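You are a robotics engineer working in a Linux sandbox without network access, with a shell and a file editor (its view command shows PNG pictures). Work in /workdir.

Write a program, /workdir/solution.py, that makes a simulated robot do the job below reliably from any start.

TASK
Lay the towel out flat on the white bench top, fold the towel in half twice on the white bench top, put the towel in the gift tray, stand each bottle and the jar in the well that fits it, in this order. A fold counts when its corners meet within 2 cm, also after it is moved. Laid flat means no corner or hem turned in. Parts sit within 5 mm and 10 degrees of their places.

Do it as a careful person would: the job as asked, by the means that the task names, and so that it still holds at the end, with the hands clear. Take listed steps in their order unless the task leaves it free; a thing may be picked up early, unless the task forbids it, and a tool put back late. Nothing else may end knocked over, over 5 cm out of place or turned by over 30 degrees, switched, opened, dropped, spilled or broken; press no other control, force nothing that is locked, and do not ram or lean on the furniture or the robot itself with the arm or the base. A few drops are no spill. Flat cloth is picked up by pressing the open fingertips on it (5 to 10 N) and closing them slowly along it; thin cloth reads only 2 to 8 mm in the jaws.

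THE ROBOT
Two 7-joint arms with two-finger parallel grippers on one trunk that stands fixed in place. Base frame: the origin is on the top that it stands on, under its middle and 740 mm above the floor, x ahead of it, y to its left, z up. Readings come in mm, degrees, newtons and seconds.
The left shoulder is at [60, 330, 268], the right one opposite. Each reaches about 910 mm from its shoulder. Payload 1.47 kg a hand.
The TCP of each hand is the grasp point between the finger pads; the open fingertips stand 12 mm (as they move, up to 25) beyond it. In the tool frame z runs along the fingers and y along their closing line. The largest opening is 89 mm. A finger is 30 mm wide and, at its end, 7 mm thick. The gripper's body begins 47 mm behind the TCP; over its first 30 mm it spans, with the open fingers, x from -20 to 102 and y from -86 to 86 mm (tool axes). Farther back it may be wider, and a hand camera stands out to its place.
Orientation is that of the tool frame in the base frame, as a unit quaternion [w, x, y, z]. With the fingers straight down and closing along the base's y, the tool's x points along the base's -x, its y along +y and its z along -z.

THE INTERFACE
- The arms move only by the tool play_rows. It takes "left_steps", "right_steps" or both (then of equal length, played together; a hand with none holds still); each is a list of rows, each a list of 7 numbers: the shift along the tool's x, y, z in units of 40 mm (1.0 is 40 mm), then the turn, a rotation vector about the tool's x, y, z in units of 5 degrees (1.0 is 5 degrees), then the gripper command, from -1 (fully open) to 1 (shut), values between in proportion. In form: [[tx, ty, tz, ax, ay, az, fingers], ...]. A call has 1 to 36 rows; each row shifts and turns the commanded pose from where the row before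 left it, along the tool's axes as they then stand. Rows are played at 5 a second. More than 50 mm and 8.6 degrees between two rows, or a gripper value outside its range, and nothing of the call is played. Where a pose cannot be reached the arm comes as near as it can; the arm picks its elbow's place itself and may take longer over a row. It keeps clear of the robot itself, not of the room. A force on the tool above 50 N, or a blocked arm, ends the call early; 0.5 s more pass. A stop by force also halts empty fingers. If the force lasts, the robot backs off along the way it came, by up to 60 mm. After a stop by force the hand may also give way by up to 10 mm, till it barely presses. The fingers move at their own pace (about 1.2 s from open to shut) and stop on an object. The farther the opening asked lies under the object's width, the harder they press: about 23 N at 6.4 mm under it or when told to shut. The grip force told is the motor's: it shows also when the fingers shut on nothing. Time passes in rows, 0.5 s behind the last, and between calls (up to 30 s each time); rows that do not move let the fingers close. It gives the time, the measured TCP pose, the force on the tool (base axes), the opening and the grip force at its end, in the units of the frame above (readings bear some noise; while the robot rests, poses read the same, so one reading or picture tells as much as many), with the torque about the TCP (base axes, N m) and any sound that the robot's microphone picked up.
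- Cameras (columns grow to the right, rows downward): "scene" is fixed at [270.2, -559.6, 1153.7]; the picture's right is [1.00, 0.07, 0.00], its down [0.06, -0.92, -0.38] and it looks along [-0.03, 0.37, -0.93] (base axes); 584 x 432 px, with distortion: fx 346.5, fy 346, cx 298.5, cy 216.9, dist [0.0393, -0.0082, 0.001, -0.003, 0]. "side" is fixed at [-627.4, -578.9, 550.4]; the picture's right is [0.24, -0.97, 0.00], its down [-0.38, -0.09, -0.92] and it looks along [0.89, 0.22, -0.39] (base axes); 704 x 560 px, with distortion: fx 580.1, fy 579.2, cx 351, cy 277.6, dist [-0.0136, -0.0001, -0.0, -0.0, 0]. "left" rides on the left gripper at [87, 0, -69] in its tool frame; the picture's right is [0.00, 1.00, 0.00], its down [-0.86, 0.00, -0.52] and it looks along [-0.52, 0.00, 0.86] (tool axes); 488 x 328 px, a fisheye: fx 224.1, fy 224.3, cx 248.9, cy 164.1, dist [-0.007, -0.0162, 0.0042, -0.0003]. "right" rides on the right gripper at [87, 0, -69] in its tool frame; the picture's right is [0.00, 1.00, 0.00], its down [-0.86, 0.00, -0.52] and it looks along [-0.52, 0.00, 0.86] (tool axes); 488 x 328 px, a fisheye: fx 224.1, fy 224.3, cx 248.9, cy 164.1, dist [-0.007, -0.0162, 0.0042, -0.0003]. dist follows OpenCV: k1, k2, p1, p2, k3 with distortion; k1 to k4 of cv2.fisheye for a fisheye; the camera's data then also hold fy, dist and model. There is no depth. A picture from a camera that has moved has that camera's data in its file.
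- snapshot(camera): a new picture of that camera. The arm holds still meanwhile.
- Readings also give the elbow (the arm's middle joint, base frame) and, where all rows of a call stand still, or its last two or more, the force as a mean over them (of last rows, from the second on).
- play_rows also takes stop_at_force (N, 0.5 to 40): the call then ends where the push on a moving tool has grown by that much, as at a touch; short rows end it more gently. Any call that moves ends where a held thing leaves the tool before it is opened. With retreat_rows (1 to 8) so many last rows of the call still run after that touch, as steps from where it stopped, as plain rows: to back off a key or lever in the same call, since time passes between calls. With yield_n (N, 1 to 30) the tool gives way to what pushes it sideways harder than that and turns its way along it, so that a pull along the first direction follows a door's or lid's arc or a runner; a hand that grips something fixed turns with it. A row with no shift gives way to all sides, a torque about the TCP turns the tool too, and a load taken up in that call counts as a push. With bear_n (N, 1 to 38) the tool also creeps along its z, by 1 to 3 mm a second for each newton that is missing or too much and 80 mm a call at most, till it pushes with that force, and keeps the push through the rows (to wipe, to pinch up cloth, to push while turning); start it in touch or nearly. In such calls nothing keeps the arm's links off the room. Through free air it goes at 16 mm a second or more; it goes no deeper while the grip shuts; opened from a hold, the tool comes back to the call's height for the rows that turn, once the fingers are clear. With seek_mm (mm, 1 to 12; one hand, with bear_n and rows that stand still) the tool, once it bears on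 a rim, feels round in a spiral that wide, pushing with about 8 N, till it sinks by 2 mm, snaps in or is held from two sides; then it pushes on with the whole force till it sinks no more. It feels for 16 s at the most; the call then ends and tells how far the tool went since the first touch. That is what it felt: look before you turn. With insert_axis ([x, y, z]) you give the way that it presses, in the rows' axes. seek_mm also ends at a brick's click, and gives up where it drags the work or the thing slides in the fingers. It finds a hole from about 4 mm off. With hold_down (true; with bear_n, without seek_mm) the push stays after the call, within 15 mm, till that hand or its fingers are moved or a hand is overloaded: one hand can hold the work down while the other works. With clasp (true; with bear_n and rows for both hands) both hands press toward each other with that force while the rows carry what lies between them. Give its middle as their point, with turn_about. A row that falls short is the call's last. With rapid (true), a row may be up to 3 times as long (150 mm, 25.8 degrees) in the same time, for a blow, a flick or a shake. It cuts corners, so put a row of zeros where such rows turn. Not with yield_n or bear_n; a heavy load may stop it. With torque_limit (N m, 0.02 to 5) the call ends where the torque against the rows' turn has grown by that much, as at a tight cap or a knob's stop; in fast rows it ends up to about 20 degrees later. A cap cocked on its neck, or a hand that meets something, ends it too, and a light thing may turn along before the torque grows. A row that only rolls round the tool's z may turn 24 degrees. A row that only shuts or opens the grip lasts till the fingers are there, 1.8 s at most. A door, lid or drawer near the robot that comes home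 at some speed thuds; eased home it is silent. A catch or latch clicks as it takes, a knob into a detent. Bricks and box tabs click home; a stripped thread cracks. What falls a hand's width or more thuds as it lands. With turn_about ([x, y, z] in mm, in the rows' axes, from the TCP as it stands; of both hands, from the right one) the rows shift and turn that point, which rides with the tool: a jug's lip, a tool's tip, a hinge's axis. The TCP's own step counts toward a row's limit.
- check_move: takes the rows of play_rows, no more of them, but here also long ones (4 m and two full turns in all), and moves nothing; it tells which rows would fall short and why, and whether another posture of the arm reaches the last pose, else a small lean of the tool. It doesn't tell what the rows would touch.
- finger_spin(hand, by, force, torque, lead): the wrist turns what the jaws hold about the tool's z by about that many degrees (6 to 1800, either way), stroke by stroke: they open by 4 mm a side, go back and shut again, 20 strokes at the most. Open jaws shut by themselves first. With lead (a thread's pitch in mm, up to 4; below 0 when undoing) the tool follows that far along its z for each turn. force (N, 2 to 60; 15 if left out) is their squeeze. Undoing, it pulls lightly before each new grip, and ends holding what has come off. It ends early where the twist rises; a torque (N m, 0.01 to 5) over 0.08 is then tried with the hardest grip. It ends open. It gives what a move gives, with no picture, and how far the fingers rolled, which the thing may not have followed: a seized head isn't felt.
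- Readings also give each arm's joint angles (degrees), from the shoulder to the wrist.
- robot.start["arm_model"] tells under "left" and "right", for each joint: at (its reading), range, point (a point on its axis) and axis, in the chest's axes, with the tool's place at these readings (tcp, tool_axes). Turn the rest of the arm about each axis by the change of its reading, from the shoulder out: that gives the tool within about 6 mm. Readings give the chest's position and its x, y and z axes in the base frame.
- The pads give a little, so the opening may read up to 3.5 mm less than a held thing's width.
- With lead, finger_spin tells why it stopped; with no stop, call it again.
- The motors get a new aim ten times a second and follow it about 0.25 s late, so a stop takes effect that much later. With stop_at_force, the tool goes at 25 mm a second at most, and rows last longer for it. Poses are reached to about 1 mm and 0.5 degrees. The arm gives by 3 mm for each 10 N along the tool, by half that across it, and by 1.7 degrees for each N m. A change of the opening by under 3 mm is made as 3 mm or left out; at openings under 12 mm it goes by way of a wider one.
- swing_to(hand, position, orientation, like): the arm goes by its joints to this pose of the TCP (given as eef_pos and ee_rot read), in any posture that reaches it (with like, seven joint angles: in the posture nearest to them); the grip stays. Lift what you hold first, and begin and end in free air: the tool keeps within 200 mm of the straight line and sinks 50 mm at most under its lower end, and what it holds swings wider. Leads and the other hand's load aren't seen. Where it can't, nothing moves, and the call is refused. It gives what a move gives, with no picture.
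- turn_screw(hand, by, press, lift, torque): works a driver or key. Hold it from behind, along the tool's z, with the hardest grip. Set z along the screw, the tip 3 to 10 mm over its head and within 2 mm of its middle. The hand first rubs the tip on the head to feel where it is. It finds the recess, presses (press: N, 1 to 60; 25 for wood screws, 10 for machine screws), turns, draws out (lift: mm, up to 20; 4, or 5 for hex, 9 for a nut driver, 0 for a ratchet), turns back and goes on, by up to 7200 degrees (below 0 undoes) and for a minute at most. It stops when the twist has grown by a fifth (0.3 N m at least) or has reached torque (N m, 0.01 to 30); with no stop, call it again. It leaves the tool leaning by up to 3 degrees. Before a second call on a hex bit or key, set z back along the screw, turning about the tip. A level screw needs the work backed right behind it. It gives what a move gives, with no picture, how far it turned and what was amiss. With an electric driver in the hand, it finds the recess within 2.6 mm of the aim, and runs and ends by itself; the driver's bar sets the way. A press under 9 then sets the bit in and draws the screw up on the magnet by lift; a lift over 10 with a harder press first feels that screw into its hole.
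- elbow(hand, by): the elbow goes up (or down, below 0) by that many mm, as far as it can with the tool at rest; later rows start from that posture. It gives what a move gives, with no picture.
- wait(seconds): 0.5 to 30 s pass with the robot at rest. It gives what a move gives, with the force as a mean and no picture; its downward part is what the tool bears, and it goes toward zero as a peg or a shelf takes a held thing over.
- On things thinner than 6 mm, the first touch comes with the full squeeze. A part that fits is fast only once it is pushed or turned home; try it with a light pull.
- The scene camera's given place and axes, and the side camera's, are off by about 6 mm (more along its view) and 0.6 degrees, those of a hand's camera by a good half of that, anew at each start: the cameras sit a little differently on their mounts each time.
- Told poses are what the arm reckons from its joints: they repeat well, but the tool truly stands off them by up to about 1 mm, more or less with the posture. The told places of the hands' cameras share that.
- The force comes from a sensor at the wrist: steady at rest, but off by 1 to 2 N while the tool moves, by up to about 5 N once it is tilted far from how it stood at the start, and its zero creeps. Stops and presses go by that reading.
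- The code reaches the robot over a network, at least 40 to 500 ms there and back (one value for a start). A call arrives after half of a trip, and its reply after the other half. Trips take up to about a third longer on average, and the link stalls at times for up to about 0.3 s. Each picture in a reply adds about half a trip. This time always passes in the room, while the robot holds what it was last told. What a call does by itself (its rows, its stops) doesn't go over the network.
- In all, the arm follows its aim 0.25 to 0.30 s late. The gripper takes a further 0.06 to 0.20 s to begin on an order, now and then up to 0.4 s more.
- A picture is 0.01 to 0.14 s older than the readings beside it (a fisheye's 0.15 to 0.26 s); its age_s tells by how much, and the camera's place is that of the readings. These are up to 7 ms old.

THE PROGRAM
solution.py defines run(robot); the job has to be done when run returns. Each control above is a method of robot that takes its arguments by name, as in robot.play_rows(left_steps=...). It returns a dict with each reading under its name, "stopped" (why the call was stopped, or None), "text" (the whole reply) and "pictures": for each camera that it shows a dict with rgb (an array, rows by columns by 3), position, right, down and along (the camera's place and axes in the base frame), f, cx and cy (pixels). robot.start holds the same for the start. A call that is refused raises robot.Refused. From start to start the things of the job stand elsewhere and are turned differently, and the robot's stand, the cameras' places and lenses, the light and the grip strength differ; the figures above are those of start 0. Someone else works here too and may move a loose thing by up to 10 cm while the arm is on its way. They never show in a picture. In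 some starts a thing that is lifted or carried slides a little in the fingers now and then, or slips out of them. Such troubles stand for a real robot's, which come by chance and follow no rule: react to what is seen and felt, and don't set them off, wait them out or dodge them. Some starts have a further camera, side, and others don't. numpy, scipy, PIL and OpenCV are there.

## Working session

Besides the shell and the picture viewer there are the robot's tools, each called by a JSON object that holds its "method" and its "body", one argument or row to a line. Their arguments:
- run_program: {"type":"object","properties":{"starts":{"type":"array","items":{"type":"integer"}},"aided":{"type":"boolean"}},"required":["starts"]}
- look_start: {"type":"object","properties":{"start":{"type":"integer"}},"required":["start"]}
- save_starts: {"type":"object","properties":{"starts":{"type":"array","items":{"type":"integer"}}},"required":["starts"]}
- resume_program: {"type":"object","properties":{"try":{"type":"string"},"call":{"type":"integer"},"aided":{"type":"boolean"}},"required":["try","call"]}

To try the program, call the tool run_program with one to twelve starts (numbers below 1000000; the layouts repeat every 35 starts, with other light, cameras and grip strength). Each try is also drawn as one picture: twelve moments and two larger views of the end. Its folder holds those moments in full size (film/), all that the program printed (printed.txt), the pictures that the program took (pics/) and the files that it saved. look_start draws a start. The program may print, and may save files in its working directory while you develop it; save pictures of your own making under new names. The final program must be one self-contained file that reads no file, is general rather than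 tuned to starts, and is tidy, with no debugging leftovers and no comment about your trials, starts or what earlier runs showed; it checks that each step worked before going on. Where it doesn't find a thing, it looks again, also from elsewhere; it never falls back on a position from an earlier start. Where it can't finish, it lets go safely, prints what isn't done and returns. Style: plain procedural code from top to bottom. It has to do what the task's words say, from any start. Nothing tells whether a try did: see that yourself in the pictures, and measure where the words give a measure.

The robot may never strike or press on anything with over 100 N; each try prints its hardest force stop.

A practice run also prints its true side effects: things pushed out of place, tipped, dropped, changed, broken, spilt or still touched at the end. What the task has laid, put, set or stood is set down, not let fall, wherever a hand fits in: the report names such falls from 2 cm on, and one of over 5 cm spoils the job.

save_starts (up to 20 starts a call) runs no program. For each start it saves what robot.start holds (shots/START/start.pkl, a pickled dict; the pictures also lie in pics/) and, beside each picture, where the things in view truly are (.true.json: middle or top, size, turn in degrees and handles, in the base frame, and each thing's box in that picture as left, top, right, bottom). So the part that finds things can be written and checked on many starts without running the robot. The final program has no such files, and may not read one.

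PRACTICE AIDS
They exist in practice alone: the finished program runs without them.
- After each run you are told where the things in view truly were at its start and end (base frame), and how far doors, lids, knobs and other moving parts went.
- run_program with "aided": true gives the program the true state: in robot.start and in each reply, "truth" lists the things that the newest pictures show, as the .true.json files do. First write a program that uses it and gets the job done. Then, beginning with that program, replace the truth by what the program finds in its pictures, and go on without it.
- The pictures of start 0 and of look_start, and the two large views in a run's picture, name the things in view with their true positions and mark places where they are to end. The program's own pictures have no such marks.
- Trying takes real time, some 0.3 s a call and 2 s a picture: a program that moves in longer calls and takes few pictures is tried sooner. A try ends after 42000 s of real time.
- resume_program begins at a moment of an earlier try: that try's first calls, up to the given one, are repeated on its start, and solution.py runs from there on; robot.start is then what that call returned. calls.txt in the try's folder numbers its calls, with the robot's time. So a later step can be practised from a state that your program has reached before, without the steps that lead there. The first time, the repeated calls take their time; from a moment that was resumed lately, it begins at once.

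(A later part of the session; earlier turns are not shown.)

```bash
cd /workdir; cat src/p3_towel_vision.py src/p5_flatten.py
```

```text
# ---------------------------------------------------------------- seeing the towel

def resampled(contour):
    """A closed contour with one point a millimetre, running counter-clockwise."""
    if cv2.contourArea(contour.astype(np.float32), True) < 0:
        contour = contour[::-1]
    closed = np.vstack([contour, contour[:1]])
    run = np.concatenate([[0], np.cumsum(np.linalg.norm(np.diff(closed, axis=0), axis=1))])
    at = np.arange(0, run[-1], 1.0)
    return np.column_stack([np.interp(at, run, closed[:, 0]), np.interp(at, run, closed[:, 1])])


def towel_in(pic, centre, half=380, z=3.0, mm=1.0):
    """The towel's outline on a level plane, or None where the picture does not show it."""
    points = grid(centre, half, mm)
    top = sample(pic, balanced(pic), points, z)
    seen = sample(pic, unhidden(pic), points, z) > 0.99
    red, green, blue = np.moveaxis(cv2.GaussianBlur(top, (0, 0), 1.0), -1, 0)
    pink = (red + blue) / 2 - green
    sure = (pink > 0.2 * (red + green + blue + 0.2) / 3) & (red > blue) & (blue > 0.9 * green) & seen
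    count, labels, stats, _ = cv2.connectedComponentsWithStats(sure.astype(np.uint8))
    if count < 2 or stats[1:, cv2.CC_STAT_AREA].max() * mm * mm < 3000:
        return None
    sure = (labels == 1 + stats[1:, cv2.CC_STAT_AREA].argmax()).astype(np.uint8)
    inner = cv2.erode(sure, np.ones((7, 7), np.uint8)).astype(np.float32)
    weight = cv2.GaussianBlur(inner, (0, 0), 6)
    level = cv2.GaussianBlur(pink * inner, (0, 0), 6) / np.maximum(weight, 1e-4)
    mask = ((pink > level / 2) & (weight > 0.003) & seen | (inner > 0)).astype(np.uint8)
    contour = max(cv2.findContours(mask, cv2.RETR_EXTERNAL, cv2.CHAIN_APPROX_NONE)[0], key=cv2.contourArea)[:, 0]
    open_view = cv2.erode(seen.astype(np.uint8), np.ones((7, 7), np.uint8), borderValue=0)
    outline = resampled(points[0, 0] + mm * contour.astype(float))
    return {"outline": outline, "area": cv2.contourArea(outline.astype(np.float32)), "picture": pic,
            "centre": points[mask > 0].mean(0), "whole": open_view[contour[:, 1], contour[:, 0]].all()}


def fitted_line(points):
    middle = points.mean(0)
    way = np.linalg.svd(points - middle, full_matrices=False)[2][0]
    return middle, way * np.sign(way @ (points[-1] - points[0]))


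def crossing(line_a, line_b):
    (p, u), (q, v) = line_a, line_b
    return p + u * np.linalg.lstsq(np.column_stack([u, -v]), q - p, rcond=None)[0][0]


def straight_run(outline, start, sense):
    """How far the outline runs straight on from a corner, and its direction there."""
    length = 20
    for longer in range(30, min(len(outline) // 2, 520), 10):
        points = outline[(start + sense * np.arange(5, longer)) % len(outline)]
        middle, way = fitted_line(points)
        if abs((points - middle) @ [-way[1], way[0]]).max() > 1.5 + 0.015 * longer:
            break
        length = longer
    return length, fitted_line(outline[(start + sense * np.arange(5, min(length, 50))) % len(outline)]), \
        outline[(start + sense * length) % len(outline)]


def shadow_beside(pic, grey, tip, way, outward, length):
    """How much darker the bench is just outside an edge than farther off: a crease throws a shadow, a hem hardly."""
    along = tip + np.arange(8, min(length, 50), 3)[:, None] * way
    profile = np.median(sample(pic, grey, along[:, None] + np.arange(5, 24, 2)[:, None] * outward, 0.0), axis=0)
    return max(0.0, 1 - profile[:2].mean() / max(profile[3:].max(), 1e-3))


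def corners_of(towel):
    """The outline's pointed places, each with how much it looks like one of the towel's own corners (0 to 1)."""
    outline, pic = towel["outline"], towel["picture"]
    grey = balanced(pic)[..., 1].copy()
    ahead, behind = np.roll(outline, -16, 0) - outline, outline - np.roll(outline, 16, 0)
    bend = wrap(np.degrees(np.arctan2(ahead[:, 1], ahead[:, 0]) - np.arctan2(behind[:, 1], behind[:, 0])))
    peaks = (bend > 35) & (bend >= np.max([np.roll(bend, k) for k in range(-14, 15)], axis=0))
    corners = []
    for i in np.nonzero(peaks)[0]:
        runs = [straight_run(outline, i, sense) for sense in (1, -1)]
        ways = [line[1] for _, line, _ in runs]
        angle = wrap(heading(ways[1]) - heading(ways[0]))
        if not 0 < angle < 150:
            continue
        tip = crossing(runs[0][1], runs[1][1])
        blunt = np.linalg.norm(outline - tip, axis=1).min()
        if blunt > 7:
            tip = outline[i]
        shadow = max(shadow_beside(pic, grey, tip, way, direction(heading(way) - 90 * sense), run[0])
                     for way, run, sense in zip(ways, runs, (1, -1)))
        shortest = min(run[0] for run in runs)
        likeness = np.exp(-((angle - 90) / 22) ** 2 - (max(shadow - 0.1, 0) / 0.08) ** 2 - (max(blunt - 3, 0) / 4) ** 2) \
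            * min(1.0, 0.4 + shortest / 80)
        corners.append({"tip": tip, "inward": heading(ways[0] + ways[1]), "angle": angle, "shadow": shadow,
                        "likeness": likeness, "edges": [(run[0], unit(run[2] - tip)) for run in runs]})
    return corners


def long_axis(outline):
    (_, _), (width, height), angle = cv2.minAreaRect(outline.astype(np.float32))
    return angle if width > height else angle + 90


def search_towel():
    """A rough outline of the towel, from the fixed camera or else from the hands'."""
    middle = known["bench"][:2]
    towel = towel_in(picture("scene"), middle, 760, mm=2.0)
    if towel is None:
        travel({})
        towel = towel_in(picture("scene"), middle, 760, mm=2.0)
    for y in (0, 300, -300):
        if towel is None:
            towel = towel_in(look_down(np.array([350.0, y]), 520, (0,))[1], middle, 760, mm=2.0)
    if towel is None:
        raise Trouble("the towel is not to be seen")
    return towel


def look_at_towel(centre=None, axis=90.0, height=490):
    """The towel's whole outline, seen from right above it."""
    towel = None
    for _ in range(4):
        if centre is None:
            rough = search_towel()
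            centre, axis = rough["centre"], long_axis(rough["outline"])
        hand, pic = look_down(centre, height, (axis + 90, axis - 90))
        towel = towel_in(pic, centre)
        if towel is not None and towel["whole"]:
            break
        centre, axis = (None, axis) if towel is None else (towel["centre"], long_axis(towel["outline"]))
        height += 25
    if towel is None:
        raise Trouble("the towel is not to be seen")
    return {**towel, "hand": hand}


# ---------------------------------------------------------------- laying the towel flat

TOUCH_Z = 28.0      # height of the TCP when the shut fingertips rest on one layer of cloth
TIP_INSET = 16.0    # how far inside a corner the middle of the jaws is set
PINCH_GAP = 46.0


def bench_margin(points, from_columns=200):
    """How far these points are inside the free part of the bench: left of the tray and away from the arms' columns."""
    along, across = to_frame(known["bench"], points)
    columns = [np.linalg.norm(points - SHOULDER[hand][:2], axis=-1).min() - from_columns for hand in HANDS]
    return min((BENCH_SIZE[0] / 2 - abs(along)).min(), (BENCH_SIZE[1] / 2 - abs(across)).min(), *columns,
               (to_frame(known["tray"], points)[1] - TRAY_SIDE).min(), np.linalg.norm(points, axis=-1).min() - 150)


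def outline_of(frame, width, depth):
    """The corners of a cloth in a frame: far left, far right, near left, near right."""
    return to_base(frame, np.array([1, 1, -1, -1]) * depth / 2, np.array([1, -1, 1, -1]) * width / 2)


def place_for(width, depth):
    """A frame for a cloth of this size, with room round it and each half within one hand's reach."""
    if (width, depth) not in known["places"]:
        best = (-np.inf, None)
        for x, y, angle in itertools.product(range(340, 501, 20), range(-100, 301, 20), range(-45, 46, 15)):
            frame = np.array([x, y, angle], float)
            corners = outline_of(frame, width, depth)
            margin = bench_margin(corners) - 20
            for hand, own in (("left", corners[0::2]), ("right", corners[1::2])):
                radii = np.linalg.norm(own - SHOULDER[hand][:2], axis=1)
                margin = min(margin, 690 - radii.max())
            margin = min(margin, BENCH_SIZE[0] / 2 - 60 - to_frame(known["bench"], corners)[0].max())
            score = min(margin, 40) - 0.3 * abs(angle) - 0.05 * np.hypot(x - 410, y)
            best = max(best, (score, frame), key=lambda entry: entry[0])
        known["places"][width, depth] = best[1]
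    return known["places"][width, depth]


def pinch(grips, gap=PINCH_GAP, force=7):
    """Press the open fingertips on the cloth at these poses and close them slowly. True if each hand has cloth."""
    travel({hand: at_height(p, 130) for hand, p in grips.items()}, {hand: gap for hand in grips}, 130)
    go({hand: [at_height(p, 60)] for hand, p in grips.items()})
    move({hand: [p] for hand, p in grips.items()}, step=14)
    openings = np.concatenate([np.full(4, gap), np.linspace(gap, 0, 10), np.zeros(2)])
    for _ in range(3):
        stopped = play({hand: np.tile(pose_of(hand), (len(openings), 1)) for hand in grips},
                       {hand: openings for hand in grips}, bear_n=force)
        if not let_slip(stopped):
            break
        openings = np.concatenate([np.linspace(max(gap_of(hand) for hand in grips), 0, 8), np.zeros(2)])
    go({hand: [at_height(pose_of(hand), pose_of(hand)[2] + 25)] for hand in grips})
    return holding(grips)


def holding(hands):
    return all(gap_of(hand) > 1.2 for hand in hands)


def let_go(hands, gap=PINCH_GAP):
    """Open the fingers where they are and lift them clear."""
    set_fingers({hand: gap for hand in hands}, 4)
    go({hand: [at_height(pose_of(hand), pose_of(hand)[2] + 30), at_height(pose_of(hand), 150)] for hand in hands})


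def put_down(hands):
    """Lower whatever cloth the hands still have onto the bench and let it go."""
    if any(holding([hand]) for hand in hands):
        go({hand: [at_height(pose_of(hand), 100)] for hand in hands})
        move({hand: [at_height(pose_of(hand), TOUCH_Z + 8)] for hand in hands}, step=12, stop_at_force=5)
    let_go(hands)


def tip_grips(hand, corner):
    """The two poses that take a corner with one finger on the bench before its tip and one on the cloth."""
    point = corner["tip"] + TIP_INSET * direction(corner["inward"])
    return [pose(point, TOUCH_Z + 5, unwound(hand, point, corner["inward"] + turn)) for turn in (90, -90)]


def grip_margin(hand, grip):
    over_tray = to_frame(known["tray"], grip)[1] - TRAY_SIDE - 30
    return min(way_margin({hand: [grip, at_height(grip, 130)]}), over_tray)


def slant(depth, lead):
    """(distance left to go, height) along the way down that draws a hanging cloth of this depth out on the bench.

    The slant is flatter by lead where the cloth first touches down, which keeps its lower end from turning under.
    """
    low = TOUCH_Z + 5
    return [(depth + 10 + lead, depth + 40), (0.65 * depth, low + 0.62 * depth), (25, low + 12), (0, low)]


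def plan_one_hand(corner):
    """The best way for one hand to hang the towel from this corner and draw it out across the bench."""
    frame = place_for(540, 200)
    plans = []
    for hand, lead, end, shift in itertools.product(HANDS, (110, 55, 0, -60), (270, 230, 190), (0, -40)):
        line = [(to_base(frame, shift, SIDE[hand] * (back - end)), z) for back, z in slant(TOWEL_DIAGONAL + 10, lead)]
        for grip in tip_grips(hand, corner):
            yaw = unwound(hand, line[-1][0], frame[2] + 90 * SIDE[hand] + wrap(grip[3] - corner["inward"]))
            way = [at_height(grip, 200)] + [pose(point, z, yaw) for point, z in line]
            margin = min(grip_margin(hand, grip), way_margin({hand: way}), bench_margin(line[0][0]) - 30)
            score = 10 * min(margin, 5) + lead / 2 + end / 2 + shift / 4 - abs(yaw - grip[3]) / 10
            plans.append((score, margin, hand, grip, way))
    return max(plans, key=lambda plan: plan[0])[1:]


def spread_with_one_hand(hand, grip, way):
    """Hang the towel from one point and draw it out. Returns where it lies then, if it was held to the end."""
    if not pinch({hand: grip}):
        return let_go([hand])
    go({hand: way[:2]})
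    shake = [at_height(way[1], way[1][2] - drop) for drop in (45, 90, 45, 0, 45, 90, 45, 0, 0, 0, 0)]
    go({hand: shake}, step=49)
    go({hand: way[2:]}, step=35)
    kept = holding([hand])
    let_go([hand])
    if kept:
        drawn = way[-1][:2] - way[1][:2]
        return {"centre": way[-1][:2] - 230 * unit(drawn), "axis": heading(drawn), "held": [way[-1][:2]], "span": 0}


def side_by_side(frame, along, span, z, yaws):
    """Poses of both hands, span apart across a frame."""
    return {hand: pose(to_base(frame, along, SIDE[hand] * span / 2), z, frame[2] + yaws[hand]) for hand in HANDS}


def joined(steps):
    return {hand: [step[hand] for step in steps] for hand in steps[0]}


def laying_way(frame, span, depth, trail, yaws, lead):
    """Both hands come down at a slant, so that the hanging cloth is drawn out toward the side trail of them."""
    return joined([side_by_side(frame, trail * (back + 11 - depth / 2), span, z, yaws) for back, z in slant(depth, lead)])


def plan_laying(span, size, trail, yaws):
    """The frame and the way that lay a hanging cloth of this size (width, depth) with the longest lead."""
    plans = []
    for side, lead, shift in itertools.product((trail, -trail), range(90, -150, -30), range(-60, 81, 20)):
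        frame = place_for(*size).copy()
        frame[:2] = to_base(frame, shift, 0)
        way = laying_way(frame, span, size[1], side, yaws, lead)
        margin = min(way_margin(way), bench_margin(outline_of(frame, *size)) - 25)
        plans.append((10 * min(margin, 0) + lead - abs(shift) / 4 + 100 * (side == trail), frame, way))
    return max(plans, key=lambda plan: plan[0])[1:]


def plan_two_hands(a, b):
    """The best way for two hands to take these corners and hold them up side by side, or None."""
    frame = place_for(TOWEL_LONG, TOWEL_SHORT)
    plans = []
    for corners in ({"left": a, "right": b}, {"left": b, "right": a}):
        line = heading(corners["left"]["tip"] - corners["right"]["tip"])
        if abs(wrap(line - 90)) > 105:
            continue
        turn = wrap(frame[2] + 90 - line)
        leans = {hand: wrap(corners[hand]["inward"] - line - 90 - 90 * SIDE[hand]) for hand in HANDS}
        for pair in itertools.product(*(tip_grips(hand, corners[hand]) for hand in HANDS)):
            grips = dict(zip(HANDS, pair))
            span = np.linalg.norm(pair[0][:2] - pair[1][:2])
            middle = (pair[0][:2] + pair[1][:2]) / 2
            yaws = {hand: grips[hand][3] + turn - frame[2] + np.clip(leans[hand], -45, 45) - leans[hand]
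                    for hand in HANDS}
            steps = []
            for part in (0.25, 0.5, 0.75, 1):
                here = np.array([*(middle + part * (to_base(frame, -100, 0) - middle)), line - 90 + part * turn])
                steps.append(side_by_side(here, 0, span - 10, 30 + 460 * min(1, 0.15 + part), yaws))
                for hand in HANDS:
                    steps[-1][hand][3] = grips[hand][3] + part * (frame[2] + yaws[hand] - grips[hand][3])
            lift = joined(steps)
            margin = min(way_margin({hand: [grips[hand], *lift[hand]] for hand in HANDS}),
                         *(grip_margin(hand, grips[hand]) for hand in HANDS))
            laid = max(way_margin(laying_way(frame, 410, TOWEL_SHORT, trail, yaws, 0)) for trail in (1, -1))
            trail = 1 if leans["left"] > leans["right"] else -1
            plans.append((min(margin, 25) + min(laid, 25) - abs(turn) / 20, margin, grips, lift, yaws, trail))
    best = max(plans, key=lambda plan: plan[0], default=None)
    return best[2:] if best and best[1] > 0 else None


def pull_taut(frame, along, z, yaws):
    """Move the hands apart until the cloth between them is taut. Returns how far apart they are then."""
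    def tension():
        return (force_on("right") - force_on("left"))[:2] @ direction(frame[2] + 90) / 2

    known["reading"] = known["robot"].wait(seconds=0.5)
    slack = tension()
    for _ in range(4):
        stopped = move(joined([side_by_side(frame, along, 505, z, yaws)]), step=10, stop_at_force=2.0)
        known["reading"] = known["robot"].wait(seconds=0.5)
        if not stopped or not holding(HANDS) or tension() - slack > 0.7:
            break
    span = np.linalg.norm(pose_of("left")[:2] - pose_of("right")[:2])
    return span - 4 - 4 * max(tension() - slack, 0)


def spread_with_two_hands(grips, lift, yaws, trail):
    """Hang the towel taut between two points and lay it down. Returns where it lies, if it was held to the end."""
    if not pinch(grips):
        return put_down(HANDS)
    go(lift)
    span = pull_taut(place_for(TOWEL_LONG, TOWEL_SHORT), -100, lift["left"][-1][2], yaws) if holding(HANDS) else 0
    if not holding(HANDS):
        return put_down(HANDS)
    size = (TOWEL_SHORT, TOWEL_LONG) if span < 320 else (TOWEL_LONG, TOWEL_SHORT) if span < 440 else (TOWEL_DIAGONAL, 225)
    frame, way = plan_laying(span, size, trail, yaws)
    go({hand: way[hand][:1] * 6 for hand in HANDS}, step=30)
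    go(way, step=30)
    kept = holding(HANDS)
    let_go(HANDS)
    if kept:
        return {"centre": frame[:2], "axis": frame[2] + (90 if span > 320 else 0),
                "held": [way[hand][-1][:2] for hand in HANDS], "span": span}


def edge_between(a, b):
    """'long' or 'short' if two corners look like the ends of that edge of the towel, else None."""
    gap = b["tip"] - a["tip"]
    length = np.linalg.norm(gap)
    aims = [max((way @ unit(gap) * sign, run) for run, way in corner["edges"]) for corner, sign in ((a, 1), (b, -1))]
    aligned = [cosine > 0.96 for cosine, _ in aims]
    seen = sum(run for cosine, run in aims if cosine > 0.96)
    if all(aligned) or seen > 0.55 * length:
        if TOWEL_SHORT + 35 < length < TOWEL_LONG + 25:
            return "long"
        if abs(length - TOWEL_SHORT) < 35:
            return "short"
    return None


def ranked_pairs(corners, last):
    """Pairs of corners, the most promising first."""
    pairs = []
    for a, b in itertools.combinations(corners, 2):
        edge = edge_between(a, b)
        length = np.linalg.norm(a["tip"] - b["tip"])
        worth = {"long": 3.0, "short": 1.2, None: 0.2 if length > TOWEL_LONG + 25 else 0.5 + length / 600}[edge]
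        if last and last["span"] and a["held"] and b["held"]:
            worth *= 0.05
        elif last and last["span"] > TOWEL_LONG and not a["held"] and not b["held"]:
            worth *= 0.2
        pairs.append((worth * a["trust"] * b["trust"], a, b))
    return sorted(pairs, key=lambda pair: -pair[0])


def flat_corners(towel):
    """The four corners, in order round the outline, if the towel lies flat with nothing turned in; else None."""
    corners = [corner for corner in corners_of(towel) if abs(corner["angle"] - 90) < 25]
    if len(corners) != 4 or not towel["whole"]:
        return None
    tips = np.array([corner["tip"] for corner in corners])
    sides = np.linalg.norm(np.roll(tips, -1, 0) - tips, axis=1)
    wanted = np.roll([TOWEL_LONG, TOWEL_SHORT] * 2, int(sides[0] < sides[1]))
    shape = tips.astype(np.float32)
    astray = max(abs(cv2.pointPolygonTest(shape, tuple(point), True)) for point in towel["outline"][::5])
    flat = abs(sides - wanted).max() < 15 and astray < 12 and towel["area"] > 0.95 * TOWEL_LONG * TOWEL_SHORT
    return corners if flat else None


def spread_once(towel, last, attempt):
    """Take the best two corners, or else the best one, and spread the towel from them."""
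    corners = corners_of(towel)
    for corner in corners:
        corner["held"] = bool(last) and any(np.linalg.norm(corner["tip"] - p) < 50 for p in last["held"])
        corner["trust"] = max(corner["likeness"], 0.3 * (corner["held"] and corner["angle"] < 110))
    for worth, a, b in ranked_pairs(corners, last)[:6]:
        plan = plan_two_hands(a, b) if worth > 0.06 else None
        if plan:
            return spread_with_two_hands(*plan)
    for corner in corners:
        corner["worth"] = corner["likeness"] * (0.3 if corner["held"] else 1) + (150 - corner["angle"]) / 600
    middle = {"tip": towel["centre"], "inward": 37.0 * attempt, "worth": 0}
    for corner in sorted(corners + [middle], key=lambda c: -c["worth"]):
        margin, *plan = plan_one_hand(corner)
        if margin > 0:
            return spread_with_one_hand(*plan)
    raise Trouble("no part of the towel is within reach")


def lay_flat():
    """Spread the towel until it lies flat where both hands can fold it. Returns the plan for that fold."""
    last = None
    for attempt in range(14):
        towel = look_at_towel(last["centre"], last["axis"]) if last else look_at_towel()
        if flat_corners(towel) and plan_first_fold(towel["outline"]):
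            outline = measure_towel(towel)
            plan = None if outline is None else plan_first_fold(outline)
            if plan:
                return plan
            last = None
        else:
            last = spread_once(towel, last, attempt)
    raise Trouble("the towel would not lie flat")
```

```bash
cd /workdir; cat src/p6_fold.py src/p4_things.py
```

```text
# ---------------------------------------------------------------- the first fold
# The towel is lifted by its long middle line and laid down as a strip, open side toward the robot. The strip's right
# end comes to rest on the tray's rim, where a finger fits under it for the second fold.

CREASE_INSET = 20.0     # how far inside the cloth's edge a hand takes the crease
TILT = 35.0
OVERHANG = 15.0         # how far the strip's end is to stand out beyond the rim's inner face


def measure_towel(towel):
    """A towel's outline, corrected by a view from the opposite side, which cancels the camera's offset on its mount."""
    yaws = [pose_of(towel["hand"])[3] + 180 + turn for turn in (0, 20, -20)]
    pic = look_down(towel["centre"], towel["picture"]["position"][2], yaws, [towel["hand"]])[1]
    other = towel_in(pic, towel["centre"])
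    if other is None or np.linalg.norm(other["centre"] - towel["centre"]) > 25:
        return None
    return towel["outline"] + ((other["centre"] - towel["centre"]) / 2 if other["whole"] else 0)


def middle_line(outline):
    """The frame and the length of the line that joins the middles of the towel's short edges."""
    axis, ends = long_axis(outline), []
    for end in (1, -1):
        corners = [outline[(outline @ (end * direction(axis) + direction(axis + side))).argmax()] for side in (90, -90)]
        ends.append(outline[np.linalg.norm(outline - np.mean(corners, axis=0), axis=1).argmin()])
    return np.array([*np.mean(ends, axis=0), heading(ends[0] - ends[1]) - 90]), np.linalg.norm(ends[0] - ends[1])


def on_crease(frame, along, z, hold, tilt=0.0):
    """Poses of both hands on a line across a frame: wrists splayed apart, fingers tilted toward the far side."""
    poses = side_by_side(frame, along - 25 * np.sin(np.radians(tilt)), hold["span"], z, hold["yaws"])
    for hand in HANDS:
        sense = np.sin(np.radians(hold["yaws"][hand]))
        poses[hand][4:] = -hold["splay"] * SIDE[hand] * sense, -tilt * sense
        poses[hand][:2] += SIDE[hand] * 25 * np.sin(np.radians(hold["splay"])) * direction(frame[2] + 90)
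    return poses


def drawn_back(p, distance, upward=0.0):
    """A pose moved back along its fingers, and along its closing line toward the upper finger."""
    axes = tool_axes(p[3:])
    return np.array([*(p[:3] - distance * axes[:, 2] + upward * np.sign(axes[2, 1]) * axes[:, 1]), *p[3:]])


def crease_holds(frame, span):
    """The ways in which two hands can take the ends of the line across a frame's middle."""
    for flip, cameras, splay in itertools.product((0, 180), ((90, -90), (-90, -90), (90, 90)), (0, 8, 16)):
        turned = np.array([*frame[:2], wrap(frame[2] + flip)])
        if abs(turned[2]) < 115:
            yaws = {hand: unwound(hand, to_base(turned, 0, SIDE[hand] * span / 2), turned[2] + yaw) - turned[2]
                    for hand, yaw in zip(HANDS, cameras)}
            yield {"frame": turned, "span": span, "splay": splay, "yaws": yaws}


def folding_way(hold, target):
    """Lift the crease until both halves hang, carry it to the target, lay the halves down together and draw back.

    The hems first sweep the bench almost level, which turns them all the same way. The hands' tilt takes up the
    length by which the upper half would otherwise overhang the lower. The right hand stays higher by the rim.
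    """
    half = TOWEL_SHORT / 2
    steps = ((half + 50, half + 54, 10), (half + 50, half + 34, 24), (half - 30, half - 14, 24), (25, 48, 24),
             (0, TOUCH_Z + 7, 24))
    down = []
    for back, z, higher in steps:
        down.append(on_crease(target, half / 2 - back - 20, z, hold, -TILT))
        down[-1]["right"][2] += higher
    clear = {hand: drawn_back(p, 50, 10) for hand, p in down[-1].items()}
    return joined([on_crease(hold["frame"], 0, half + 65, hold), *down, clear, on_crease(target, half / 2, 160, hold)])


def plan_first_fold(outline):
    """The hold and the way that fold a flat towel onto the rim, or None if the hands cannot do it from there."""
    frame, length = middle_line(outline)
    tray, plans = known["tray"], []
    for hold in crease_holds(frame, length - 2 * CREASE_INSET):
        taking = way_margin(joined([on_crease(hold["frame"], 0, z, hold) for z in (TOUCH_Z, 130)]))
        for along in range(-60, 61, 15) if taking > 0 else ():
            target = np.array([*to_base(tray, along, RIM_INSIDE - OVERHANG - 7 + length / 2), tray[2]])
            way = folding_way(hold, target)
            margin = min(taking, way_margin(way))
            plans.append((min(margin, 20) - hold["splay"] / 3 - abs(along + 30) / 15, margin, hold, way))
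    best = max(plans, key=lambda plan: plan[0], default=None)
    return best[2:] if best and best[1] > 0 else None


def open_over_lower_finger(hands, gap):
    """Open tilted hands so that the lower finger stays where it is."""
    parts = np.array([0.3, 0.6, 1, 1, 1])
    play({hand: np.array([drawn_back(pose_of(hand), 0, part * (gap - gap_of(hand)) / 2) for part in parts]) for hand in hands},
         {hand: gap_of(hand) + parts * (gap - gap_of(hand)) for hand in hands})


def look_from_right(point, height, z):
    """The towel's outline at the height z, seen by the right hand from above a point, as (along, across) the tray."""
    pic = look_down(point, height, [known["tray"][2]], ["right"])[1]
    if to_frame(known["tray"], point)[1] < 150 and not tray_unmoved(pic):
        look_at_tray()
    towel = towel_in(pic, point, 450, z)
    return np.empty((0, 2)) if towel is None else np.column_stack(to_frame(known["tray"], towel["outline"]))


def strip_is_even(outline):
    """Whether an outline, in the tray's frame, is that of a towel whose long edges lie on each other."""
    if not len(outline) or abs(np.ptp(outline[:, 1]) - TOWEL_LONG) > 35:
        return False
    stations = outline[:, 1].max() - np.arange(20, 300, 20)
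    widths = [np.ptp(outline[abs(outline[:, 1] - station) < 3, 0]) for station in stations]
    return TOWEL_SHORT / 2 - 12 < min(widths) and max(widths) < TOWEL_SHORT / 2 + 11


def fold_first(hold, way):
    """Fold the flat towel into a strip. Returns how far along the tray it lies, or None if it came out wrong."""
    if not pinch(on_crease(hold["frame"], 0, TOUCH_Z + 6, hold), 50):
        return put_down(HANDS)
    go({hand: way[hand][:2] + way[hand][2:3] * 4 for hand in HANDS}, step=28)
    go({hand: way[hand][3:6] for hand in HANDS}, step=48)
    open_over_lower_finger(HANDS, 24)
    go({hand: way[hand][6:] for hand in HANDS}, step=25)
    middle = (way["left"][-1][:2] + way["right"][-1][:2]) / 2 - TOWEL_SHORT / 4 * direction(known["tray"][2])
    outline = look_from_right(middle, 400, 6.0)
    return outline[:, 0].mean() if strip_is_even(outline) else None
# ---------------------------------------------------------------- seeing the tray and the containers

def tint(pic, colour):
    """For each pixel, how much it has of a colour: 0 for none, about 1 for the full colour."""
    red, green, blue = np.moveaxis(balanced(pic), -1, 0)
    amount = {"wood": 6 * np.minimum(red - green, green - blue), "teal": 4.5 * (np.minimum(green, blue) - red),
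              "purple": 6 * np.minimum(blue - red, 3 * (red - green))}[colour]
    return np.maximum(amount, 0) * unhidden(pic)


def spot(plane, points, shape, angles, band):
    """Where the values at a grid of points are most higher inside a shape than round it: contrast and frame."""
    mm = points[0, 1, 0] - points[0, 0, 0]
    offsets = grid([0, 0], mm * np.ceil((np.hypot(*shape[:2]) / 2 + band) / mm), mm)
    best = (-np.inf, None)
    for angle in angles:
        beyond = [abs(c) - side / 2 + shape[2] for c, side in zip(to_frame([0, 0, angle], offsets), shape)]
        distance = np.hypot(*np.maximum(beyond, 0)) + np.minimum(np.maximum(*beyond), 0) - shape[2]
        inside, outside = (abs(distance - sense * band / 2) < band / 2 for sense in (-1, 1))
        response = cv2.filter2D(plane, -1, inside / inside.sum() - outside / outside.sum())
        peak = np.unravel_index(response.argmax(), response.shape)
        best = max(best, (response[peak], np.array([*points[peak], angle])), key=lambda entry: entry[0])
    return best


def fit_rim(pic, image, shape, frame, top, foot, reaches):
    """Fit a shape to the rim where an image falls off outward. Returns its frame, the share that fits and its growth.

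    The rim is seen at the height top, except where the shape's side faces the camera: there it is seen at foot.
    """
    ways = direction(np.arange(2.5, 360, 5)).T
    rim = resampled(np.sign(ways) * (np.array(shape[:2]) / 2 - shape[2]) + shape[2] * ways)
    slope = np.roll(rim, -1, 0) - np.roll(rim, 1, 0)
    outward = np.degrees(np.arctan2(-slope[:, 0], slope[:, 1]))
    frame, growth = np.array(frame, float), 0.0
    for reach in reaches:
        normals, spokes = direction(outward + frame[2]).T, to_base([0, 0, frame[2]], *rim.T)
        points = frame[:2] + spokes + growth * normals
        z = np.where(((pic["position"][:2] - points) * normals).sum(1) > 0, foot, top)[:, None, None]
        ticks = np.arange(-reach - 2, reach + 2.1, 0.25)
        lines = points[:, None] + ticks[:, None] * normals[:, None]
        fall = -np.gradient(cv2.GaussianBlur(sample(pic, image, lines, z), (0, 0), 3, sigmaY=1), axis=1)[:, 8:-8]
        offsets = ticks[8:-8][fall.argmax(1)]
        usable = (fall.max(1) > 0.006) & (sample(pic, unhidden(pic), lines, z).min(1) > 0.99)
        lever = np.radians(spokes[:, 0] * normals[:, 1] - spokes[:, 1] * normals[:, 0])
        effect = np.column_stack([normals, lever, np.ones(len(rim))])
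        weights = usable * 1.0
        for width in (4, 2, 1, 0.7, 0.7):
            change = np.linalg.solve((effect.T * weights) @ effect + 0.02 * np.eye(4), (effect.T * weights) @ offsets)
            weights = usable / (1 + ((offsets - effect @ change) / width) ** 2) ** 2
        frame, growth = frame + change[:3], growth + change[3]
    return frame, (weights > 0.1).mean(), growth


def tray_in(pic, near, half):
    """The tray's frame, pointing away from the robot, as a picture shows it, or None."""
    wood, points = tint(pic, "wood"), grid(near, half, 5)
    plane = sample(pic, np.minimum(2 * wood, 1), points, TRAY_HEIGHT)
    contrast, frame = spot(plane, points, TRAY_SHAPE, range(-90, 90, 3), 20)
    if contrast < 0.4:
        return None
    if pic["model"] != "fisheye":
        return frame
    frame, share, growth = fit_rim(pic, wood, TRAY_SHAPE, frame, TRAY_HEIGHT, 0, (10, 3))
    return frame if share > 0.4 and abs(growth) < 6 else None


def tray_unmoved(pic):
    frame, share, _ = fit_rim(pic, tint(pic, "wood"), TRAY_SHAPE, known["tray"], TRAY_HEIGHT, 0, (10, 3))
    along, across = to_frame(known["tray"], frame)
    return share > 0.3 and abs(along) < 6 and abs(across) < 2.5 and abs(frame[2] - known["tray"][2]) < 1.5


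def well_in(pic, name):
    """The frame of the well that fits a container, as a picture shows it, or None."""
    dark = -2 * balanced(pic)[..., 0]
    points = grid(to_base(known["tray"], WELLS_ALONG, 0), 105, 0.75)
    shape = np.add(CONTAINERS[name]["body"], [WELL_PLAY, WELL_PLAY, WELL_PLAY / 2])
    frame = spot(sample(pic, dark, points, TRAY_HEIGHT), points, shape, [known["tray"][2] + 90], 2.0)[1]
    frame, share, growth = fit_rim(pic, dark, shape, frame, TRAY_HEIGHT, TRAY_HEIGHT, (2.5, 1.5))
    return np.array([*frame[:2], known["tray"][2] + 90]) if share > 0.7 and abs(growth) < 1.8 else None


def cap_in(pic, name, near, half, floor=0.0):
    """The frame of a container that stands on the bench, or at the height floor, as a picture shows its cap, or None."""
    kind, points = CONTAINERS[name], grid(near, half, 2)
    colour, top = tint(pic, kind["colour"]), floor + kind["height"]
    along, across = to_frame(known["bench"], points)
    plane = sample(pic, np.minimum(2 * colour, 1), points, top - kind["skirt"] / 2)
    plane *= (abs(along) < BENCH_SIZE[0] / 2 + 30) & (abs(across) < BENCH_SIZE[1] / 2 + 30)
    contrast, frame = spot(plane, points, kind["cap"], [0] if is_round(name) else range(0, 180, 15), 10)
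    if contrast < 0.4:
        return None
    if pic["model"] != "fisheye":
        return frame
    frame, share, growth = fit_rim(pic, colour, kind["cap"], frame, top, top - kind["skirt"], (6, 3, 2))
    return frame if share > 0.6 and abs(growth) < 2.5 else None


def is_round(name):
    return CONTAINERS[name]["body"][0] == CONTAINERS[name]["body"][1]


def look_at_tray():
    """Measure the tray from above, after finding it again if it is not where it was."""
    for attempt in range(4):
        pic = look_down(to_base(known["tray"], 20, 0), 340, known["tray"][2] + np.array([90, -90]), ["right"])[1]
        frame = tray_in(pic, known["tray"][:2], 330)
        if frame is not None:
            known["tray"] = frame
            return pic
        travel({})
        known["tray"] = search_tray()
    raise Trouble("the tray is not to be seen")


def search_tray():
    """The tray's rough frame, from the fixed camera or else from the right hand's."""
    frame = tray_in(picture("scene"), (400, -300), 700)
    for turn in (0, 40, -40):
        if frame is None:
            point = SHOULDER["right"][:2] + 300 * direction(turn)
            travel({"right": view_pose("right", point, 480, turn)}, height=300)
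            frame = tray_in(picture("right"), point, 500)
        if frame is None:
            frame = tray_in(picture("scene"), (400, -300), 700)
    if frame is None:
        raise Trouble("the tray is not to be seen")
    return frame


def calibrate_right_camera():
    """Find how the right camera sits on its mount: the offset with which all views put the wells at the same places.

    Returns these places.
    """
    def places(offset):
        found = []
        for pic, wells in views:
            true = remounted(pic, offset)
            rays = (wells - pic["position"]) @ camera_axes(pic) @ camera_axes(true).T
            found.append(true["position"] + rays * (TRAY_HEIGHT - true["position"][2]) / rays[:, 2:])
        return np.array(found)

    def disagreement(offset):
        spread = places(offset) - places(offset).mean(0)
        return np.concatenate([spread.ravel() / 0.3, offset / ([3.5] * 3 + [0.4] * 3)])

    for _ in range(3):
        views = []
        for along, height, turn in (0, 380, 90), (-140, 235, 90), (0, 235, 90), (0, 235, 0), (0, 235, -90), (-140, 235, -90):
            point = to_base(known["tray"], WELLS_ALONG + along, 0)
            pic = look_down(point, height, [known["tray"][2] + turn], ["right"])[1]
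            wells = [well_in(pic, name) for name in CONTAINERS]
            if all(well is not None for well in wells):
                views.append((pic, np.array([[*well[:2], TRAY_HEIGHT] for well in wells])))
        fit = least_squares(disagreement, np.zeros(6)) if len(views) > 3 else None
        if fit and abs(fit.fun).max() < 6:
            known["mount"]["right"] = fit.x
            return places(fit.x).mean(0)
        look_at_tray()
    raise Trouble("the wells are not to be seen")


def survey():
    """Find the tray, its wells and the bench on which it stands square."""
    known["tray"] = search_tray()
    known["bench"] = np.array([*to_base(known["tray"], *BENCH_FROM_TRAY), known["tray"][2]])
    look_at_tray()
    wells = calibrate_right_camera()
    look_at_tray()
    known["wells"] = {name: to_frame(known["tray"], well) for name, well in zip(CONTAINERS, wells)}
```

```bash
cd /workdir; cat src/p8_containers.py; cat dev/hooks.py; cat dev/res.sh dev/mk.sh dev/var.sh dev/e34.py; cat tools/last.sh
```

```text
# ---------------------------------------------------------------- standing the containers in their wells

CARRY_RISE = 120.0      # a container lifted by this much passes over the others
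JAW_PLAY = 16.0         # how much wider than a container the jaws are opened


def hand_points(gap):
    """Points all over the fingers, their links, the body and the camera, in the tool frame."""
    boxes = [(-15, 15, gap / 2, gap / 2 + 12, -15, 25), (-16, 16, gap / 2, gap / 2 + 28, -47, -15),
             (-20, 20, 0, 86, -77, -47), (20, 102, 0, 30, -90, -47), (-45, 45, 0, 45, -100, -77)]
    points = np.array([point for box in boxes for point in itertools.product(
        *(np.linspace(low, high, int((high - low) / 15) + 2) for low, high in zip(box[::2], box[1::2])))])
    return np.vstack([points, points * [1, -1, 1]])


def container_clearance(p, gap, standing):
    """How far the hand in this pose stays from containers, given by name as (frame, height of its foot)."""
    points = p[:3] + hand_points(gap) @ tool_axes(p[3:]).T
    margins = [50.0]
    for name, (frame, floor) in standing.items():
        kind = CONTAINERS[name]
        beside = np.linalg.norm(points[:, :2] - frame[:2], axis=1) - kind["body"][0] / 2 - 2
        margins.append(np.maximum(beside, points[:, 2] - floor - kind["height"]).min())
    return min(margins)


def off_the_column(p, radius=260):
    """A pose of the right hand, moved forward if it is nearer to its column than this."""
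    x, y = SHOULDER["right"][:2]
    return np.array([max(p[0], x + np.sqrt(radius ** 2 - (p[1] - y) ** 2)), *p[1:]]) if abs(p[1] - y) < radius else p


def well_of(name):
    return np.array([*to_base(known["tray"], *known["wells"][name]), known["tray"][2] + 90])


def look_at_container(name, point, floor=0.0):
    """The container's frame from close above a point, or None; the others in view are noted too."""
    outward = bearing("right", point)
    yaws = [outward + turn for turn in range(-150, 151, 30)]
    pic = look_down(point[:2], floor + CONTAINERS[name]["height"] + 200, yaws, ["right"])[1]
    for other, (frame, foot) in known["standing"].items():
        seen = cap_in(pic, other, frame[:2], 130, foot) if other != name else None
        if seen is not None:
            known["standing"][other] = (seen, foot)
    return cap_in(pic, name, point[:2], 200, floor)


def container_guesses(name):
    """Places where a container may stand: where it was seen, what the fixed camera shows, then views from above."""
    if name in known["standing"]:
        yield known["standing"][name][0]
    yield cap_in(picture("scene"), name, known["bench"][:2], 760)
    for along, across in ((0, -200), (-220, -130), (170, -150), (-220, 60), (0, 150)):
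        point = to_base(known["tray"], along, across)
        yaws = [bearing("right", point) + turn for turn in range(-120, 121, 40)]
        yield cap_in(look_down(point, 430, yaws, ["right"])[1], name, point, 330)
        yield cap_in(picture("scene"), name, known["bench"][:2], 760)


def find_container(name):
    """Note where a container stands, from close above. False if it is not to be seen standing."""
    for guess in container_guesses(name):
        frame = None if guess is None else look_at_container(name, guess)
        if frame is not None:
            known["standing"][name] = (frame, 0.0)
            return True
    known["standing"].pop(name, None)
    return False


def over_well(name, well, yaw, grip):
    """The pose that has a container, held as in grip, seated in its well."""
    return pose(well, TRAY_FLOOR + grip[2], unwound("right", well, yaw), grip[4])


def plan_transfer(name):
    """Ways to take a container and seat it, the best first: (margin, grip, width between the jaws, yaw at the well)."""
    kind, frame, well = CONTAINERS[name], known["standing"][name][0], well_of(name)
    others = {other: place for other, place in known["standing"].items() if other != name}

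    def margin_at(p, width):
        way = [p, at_height(p, p[2] + CARRY_RISE)]
        return min(way_margin({"right": way + [off_the_column(way[1])]}), container_clearance(p, width + JAW_PLAY, others))

    plans = []
    for pitch in (0, -12, 12, -24, 24, -33):
        height = kind["grip"] + 15 * abs(np.sin(np.radians(pitch)))
        seats = {}
        for turn in range(0, 360, 15 if is_round(name) else 90):
            width = kind["body"][int(turn % 180 == 0)]
            seats[turn] = margin_at(over_well(name, well, well[2] + turn, pose(well, height, 0, pitch)), width)
        for turn in seats:
            width = kind["body"][int(turn % 180 == 0)]
            grip = pose(frame, height, unwound("right", frame, frame[2] + turn), pitch)
            seat = max((other for other in seats if is_round(name) or (other - turn) % 180 == 0),
                       key=lambda other: min(seats[other], 15) - abs(wrap(2 * other)) / 90
                       - abs(unwound("right", well, well[2] + other) - grip[3]) / 200)
            margin = min(margin_at(grip, width), seats[seat])
            score = min(margin, 15) - abs(pitch) / 5 - width / 6 - abs(grip[3] - bearing("right", frame)) / 100
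            plans.append((score, margin, grip, width, well[2] + seat))
    return [plan[1:] for plan in sorted(plans, key=lambda plan: -plan[0])]


def take_container(name):
    """Grip a container and lift it. Returns its grip, its width and the yaw at its well, or None."""
    for margin, grip, width, yaw in plan_transfer(name)[:8]:
        hover = at_height(grip, CONTAINERS[name]["height"] + 48)
        above = at_height(grip, grip[2] + CARRY_RISE)
        if margin > -5:
            travel({"right": off_the_column(above)}, {"right": WIDEST})
            if reachable("right", [above, hover, grip]):
                break
    else:
        raise Trouble(f"the {name} is out of reach")
    go({"right": [above, hover]})
    before = known["standing"][name][0]
    frame = cap_in(picture("right"), name, before[:2], 50)
    taken = frame is not None and np.linalg.norm(frame[:2] - before[:2]) < 8
    if taken:
        grip[:2] = frame[:2]
        go({"right": [at_height(grip, hover[2])] * 2}, {"right": width + JAW_PLAY})
        taken = move({"right": [grip]}, step=10, stop_at_force=3) is None
    if taken:
        set_fingers({"right": width - 7}, 6)
        taken = abs(gap_of("right") - width + 1) < 4
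        if not taken:
            set_fingers({"right": width + JAW_PLAY}, 3)
    grip = pose_of("right")
    above = at_height(grip, above[2])
    go({"right": [at_height(grip, min(grip[2] + 20, above[2])), above, off_the_column(above)]}, step=25)
    return (grip, width, yaw) if taken else None


def still_held(width):
    return gap_of("right") > width - 5


def look_at_well(name, grip, yaw):
    """Carry a container to where the camera sees its well beside it, and measure the well."""
    for _ in range(3):
        well = well_of(name)
        view = at_height(over_well(name, well, yaw, grip), grip[2] + CARRY_RISE)
        camera = view[:3] + tool_axes(view[3:]) @ CAMERA_ON_TOOL
        ahead = (camera[2] - TRAY_HEIGHT) * np.tan(np.radians(grip[4] - 8))
        view[:2] += well[:2] - camera[:2] - ahead * direction(view[3])
        views = [view + part * np.array([*(well[:2] - view[:2]), 0, 0, 0, 0]) for part in (0, 0.3, 0.6, 1)]
        travel({"right": next((p for p in views if way_margin({"right": [p]}) > 5), views[-1])}, height=view[2])
        pic = picture("right")
        seen = well_in(pic, name)
        if seen is not None and np.linalg.norm(seen[:2] - well[:2]) < 6:
            return seen
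        frame = tray_in(pic, known["tray"][:2], 330)
        known["tray"] = search_tray() if frame is None else frame
    return well_of(name) if seen is None else seen


def seat_container(name, grip, width, yaw):
    """Lower a held container into its well and let it go. True if it went in."""
    seated = over_well(name, look_at_well(name, grip, yaw), yaw, grip)
    if not still_held(width):
        return False
    go({"right": [at_height(seated, pose_of("right")[2]), at_height(seated, seated[2] + 45)]}, step=30)
    for shift in [0, 0], [0, 0], [3, 0], [-3, 0], [0, 3], [0, -3]:
        aim = pose(to_base([*seated[:2], seated[3]], *shift), *seated[2:5])
        go({"right": [at_height(aim, pose_of("right")[2] + 4)]})
        move({"right": [at_height(aim, seated[2] - 4)]}, step=4, stop_at_force=3)
        if pose_of("right")[2] > seated[2] + 15 and still_held(width):
            down = tool_axes(seated[3:])[2] * -1
            play({"right": np.tile(pose_of("right"), (5, 1))}, bear_n=8, seek_mm=3, insert_axis=down.tolist())
        if pose_of("right")[2] < seated[2] + 15 or not still_held(width):
            break
    else:
        raise Trouble(f"the {name} does not go into its well")
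    set_fingers({"right": width + JAW_PLAY}, 4)
    go({"right": [at_height(pose_of("right"), seated[2] + CARRY_RISE)]}, step=25)
    return True


def stands_in_well(name):
    well = well_of(name)
    frame = look_at_container(name, well, TRAY_FLOOR)
    return frame is not None and np.linalg.norm(frame[:2] - well[:2]) < 5


def stand_containers():
    """Stand the containers in their wells, the tallest first, which keeps the hand's body clear of the rest."""
    look_at_tray()
    for name in CONTAINERS:
        find_container(name)
    for name in CONTAINERS:
        for _ in range(5):
            if not find_container(name):
                raise Trouble(f"the {name} is not to be seen standing")
            held = take_container(name)
            if held and seat_container(name, *held) and stands_in_well(name):
                known["standing"][name] = (well_of(name), TRAY_FLOOR)
                break
        else:
            raise Trouble(f"the {name} would not stand in its well")
# ---- practice-only logging
import pickle, builtins, time as _time
np.set_printoptions(suppress=True,linewidth=220,precision=1)
LOG=open('log.txt','w'); OBS=[]
def log(*a): builtins.print(*a,file=LOG,flush=True)
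def truth(name,r=None):
    for t in (r or known['last']).get('truth',[]):
        if t['name']==name: return t
def brief(h): return '%s %s gap %.1f/%.0fN F%s'%(h[0],np.round(pose_of(h)[:4]).astype(int).tolist(),gap_of(h),known['reading'][h+'_finger_force'],np.round(force_on(h)).astype(int).tolist())
def now(): return '[c%d %.0fs]'%(known.get('calls',0),known['reading']['time'])
class Counted:
    def __init__(s,r): s.r=r; s.start=r.start; s.Refused=r.Refused
    def __getattr__(s,n):
        f=getattr(s.r,n)
        def g(**k):
            known['calls']=known.get('calls',0)+1; out=f(**k); known['last']=out
            if out.get('stopped') and 'as much as was asked' not in out['stopped']: log('   STOP',now(),out['stopped'][:150])
            if 'short' in out['text'] and n!='check_move': log('   SHORT',now(),[l for l in out['text'].split('\n') if 'short' in l][0][:200])
            return out
        return g
def record(cam,name,tag,**more):
    OBS.append(dict(cam=cam,truth=truth('towel'),all=known['last'].get('truth'),tag=tag,name=name,call=known.get('calls',0),poses={h:pose_of(h) for h in HANDS},**more))
    with open('obs.pkl','ab') as f: pickle.dump(OBS[-1],f)
def tw():
    t=truth('towel'); return t and (np.int32(t['own_corners']).tolist(),t['lies_open'],t['top_z'])
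def wrap_fn(name,after):
    if name not in globals(): return
    f=globals()[name]
    def g(*a,**k):
        out=f(*a,**k); after(out,*a,**k); return out
    globals()[name]=g
def _look(out,*a,**k):
    record(out['picture'],'hand','top',centre=out['centre'])
    log(now(),'#%d look'%(len(OBS)-1),'area %.2f'%(out['area']/TOWEL_LONG/TOWEL_SHORT),out['whole'],tw())
wrap_fn('look_at_towel',_look)
def _pinch(out,grips,*a,**k):
    log(now(),' pinch',out,*[brief(h) for h in grips])
    with open('grips.pkl','ab') as f: pickle.dump((len(OBS)-1,grips),f)
wrap_fn('pinch',_pinch)
wrap_fn('pull_taut',lambda out,*a,**k: log(now(),' span %.0f'%out,*[brief(h) for h in HANDS]))
def _lg(hands,*a,**k):
    log(now(),' let_go',*[brief(h) for h in hands]); return _let_go(hands,*a,**k)
_let_go=let_go; let_go=_lg
def shot(c,tag):
    cam=picture(c); record(cam,c,tag); log(now(),'#%d'%(len(OBS)-1),tag,tw()); return cam
def begin_aided(robot):
    robot=Counted(robot); r=robot.start
    known.update(robot=robot,reading=r,last=r,gap={h:(r[h+'_finger_gap'] if r[h+'_finger_gap']>15 else 0) for h in HANDS},places={},mount={})
    b=truth('white bench top'); known['bench']=np.array([*b['top'][:2],b['yaw']+90])
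    known['tray']=np.array([*to_base(known['bench'],40,-350),b['yaw']+90])
def begin_plain(robot):
    robot=Counted(robot); r=robot.start
    known.update(robot=robot,reading=r,last=r,gap={h:(r[h+'_finger_gap'] if r[h+'_finger_gap']>15 else 0) for h in HANDS},places={},mount={},standing={})
TN={"shampoo bottle":'small shampoo bottle',"conditioner bottle":'round conditioner bottle',"jar":'small mask jar'}
def tpos(name):
    t=truth(TN.get(name,name)); return t and (t['centre'],t['yaw'],t['tilt'])
def f1(v): return None if v is None else np.round(np.asarray(v,float),1).tolist()
wrap_fn('look_at_tray',lambda out,*a,**k: log(now(),'tray',f1(known['tray']),tpos('gift tray')))
wrap_fn('calibrate_right_camera',lambda out,*a,**k: log(now(),'mount',np.round(known['mount']['right'],2).tolist(),f1(out[:,:2])))
wrap_fn('look_at_container',lambda out,name,*a,**k: log(now(),'look',name,f1(out),tpos(name)))
wrap_fn('take_container',lambda out,name,*a,**k: log(now(),'take',name,out and (f1(out[0]),out[1],f1(out[2])),brief('right')))
wrap_fn('look_at_well',lambda out,name,*a,**k: log(now(),'well',name,f1(out),f1(well_of(name)),tpos(name)))
wrap_fn('reachable',lambda out,*a,**k: out or log(now(),'NOT reachable',known['last']['text'][:300].replace('\n',' ')))
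_set_fingers=set_fingers
def set_fingers(gaps,rows=3):
    if known.get('verbose'): log(now(),'  fingers',*[brief(h) for h in gaps],'z %.1f'%pose_of('right')[2])
    return _set_fingers(gaps,rows)
def guarded(f):
    try: f()
    except Exception:
        import traceback; log(now(),traceback.format_exc()[-900:])
def tcorners():
    t=truth('towel')
    if not t: return None
    c=np.array(t['own_corners']); al,ac=to_frame(known['tray'],c); return np.round(np.column_stack([al,ac,c[:,2]])).astype(int).tolist()
def tspread():
    t=truth('towel')
    if not t: return None
    c=np.array(t['own_corners'])[:,:2]; return round(np.linalg.norm(c[:,None]-c,axis=-1).max())
def _even(out,o):
    if len(o):
        w=[np.ptp(o[abs(o[:,1]-s)<3,0]) for s in o[:,1].max()-np.arange(20,300,20) if (abs(o[:,1]-s)<3).any()]
        log(now(),'strip',out,'len %.0f w %.0f..%.0f'%(np.ptp(o[:,1]),min(w),max(w)),tcorners())
wrap_fn('strip_is_even',_even)
wrap_fn('look_from_right',lambda out,point,*a: record(lastpic(),'hand','top',centre=np.array(point)))
wrap_fn('plan_first_fold',lambda out,*a: log(now(),'plan1',out and (f1(out[0]['frame']),f1(list(out[0]['yaws'].values())),out[0]['splay'],f1(to_frame(known['tray'],out[1]['right'][-1]))),tcorners()))
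wrap_fn('end_on_rim',lambda out,*a: log(now(),'end',None if out is None else f1(out[out.sum(1).argmin()]),f1(known['tray']),tcorners()))
wrap_fn('press_and_slide',lambda out,a,b,*r: log(now(),' slide',f1(b-a),tcorners()))
wrap_fn('take_end',lambda out,*a: log(now(),'take_end',out,brief('right'),tcorners()))
wrap_fn('plan_landing',lambda out,*a: log(now(),'landing',f1(out)))
wrap_fn('fold_second',lambda out,*a: log(now(),'FOLD2',tcorners(),tspread()))
wrap_fn('gather',lambda out,*a: log(now(),'gather',out,brief('right'),tspread()))
wrap_fn('carry_packet',lambda out,*a: log(now(),'CARRY',out,tcorners(),tspread()))
def _packet(out,point,toward,z):
    pic=lastpic(); record(pic,'hand','top',centre=np.array(point)); t=towel_in(pic,point,330,z); tt=truth('towel')
    if t: r=cv2.minAreaRect(t['outline'].astype(np.float32)); log(now(),'packet',out is not None,f1(to_frame(known['tray'],np.array(r[0]))),f1(sorted(r[1])),'fill %.2f'%(t['area']/np.prod(r[1])),out and f1(out[0][2]),'true',tt and f1(to_frame(known['tray'],np.array(tt['centre']))),tspread())
wrap_fn('look_at_packet',_packet)
def lastpic(): return remounted(known['last']['pictures']['right'],known['mount']['right'])
wrap_fn('survey',lambda out: open('known.txt','w').write(repr(dict(tray=known['tray'].tolist(),bench=known['bench'].tolist(),mount=known['mount']['right'].tolist(),wells={k:[float(x) for x in v] for k,v in known['wells'].items()}))))
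wrap_fn('tray_unmoved',lambda out,pic: out or log(now(),'TRAY MOVED?'))
def restore(robot,K):
    begin_plain(robot); known.update(tray=np.array(K['tray']),bench=np.array(K['bench']),mount={'right':np.array(K['mount'])},wells=K['wells']); open('known.txt','w').write(repr(K))
#!/bin/bash
# res.sh rundir 'python statements' [extra dev files]
cd /workdir; r=$1; s=$2; shift 2
{ echo "def job():"; echo "$s" | sed 's/^/    /'; echo "def run(robot):"; echo "    restore(robot,$(cat runs/$r/known.txt)); guarded(job)"; } > /tmp/var.py
dev/mk.sh src/p*.py dev/hooks.py dev/f0.py "$@" /tmp/var.py
#!/bin/bash
cd /workdir; python3 - "$@" <<'P'
import sys,ast
s='\n\n\n'.join(open(f).read().strip('\n') for f in sys.argv[1:])+'\n'
ast.parse(s); open('solution.py','w').write(s)
P
#!/bin/bash
# var.sh file "args"
cd /workdir; sed "s/VARIANT/$2/" $1 > /tmp/var.py; dev/mk.sh src/p*.py dev/hooks.py dev/f0.py /tmp/var.py
def job():
    survey()
    along=fold_first(*lay_flat())
    if along is None: return
    p=fold_second(along)
    if p is None: return
    pk=look_at_packet(p,known['tray'][2]+90,15.)
    if pk and carry_packet(*pk[:2]): log('CENTRE',centre_packet(),tcorners(),tspread())
def run(robot):
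    begin_plain(robot); guarded(job)
#!/bin/bash
# last.sh [cols size R]: log and pictures of the newest run
cd /workdir; d=$(ls -d runs/* | tail -1); cut -c1-${W:-330} $d/log.txt | sed 's/np.float64//g'; FLOW=1 R=${3:-200} python3 tools/obsview.py view/a.png ${1:-5} ${2:-280} all $d
```

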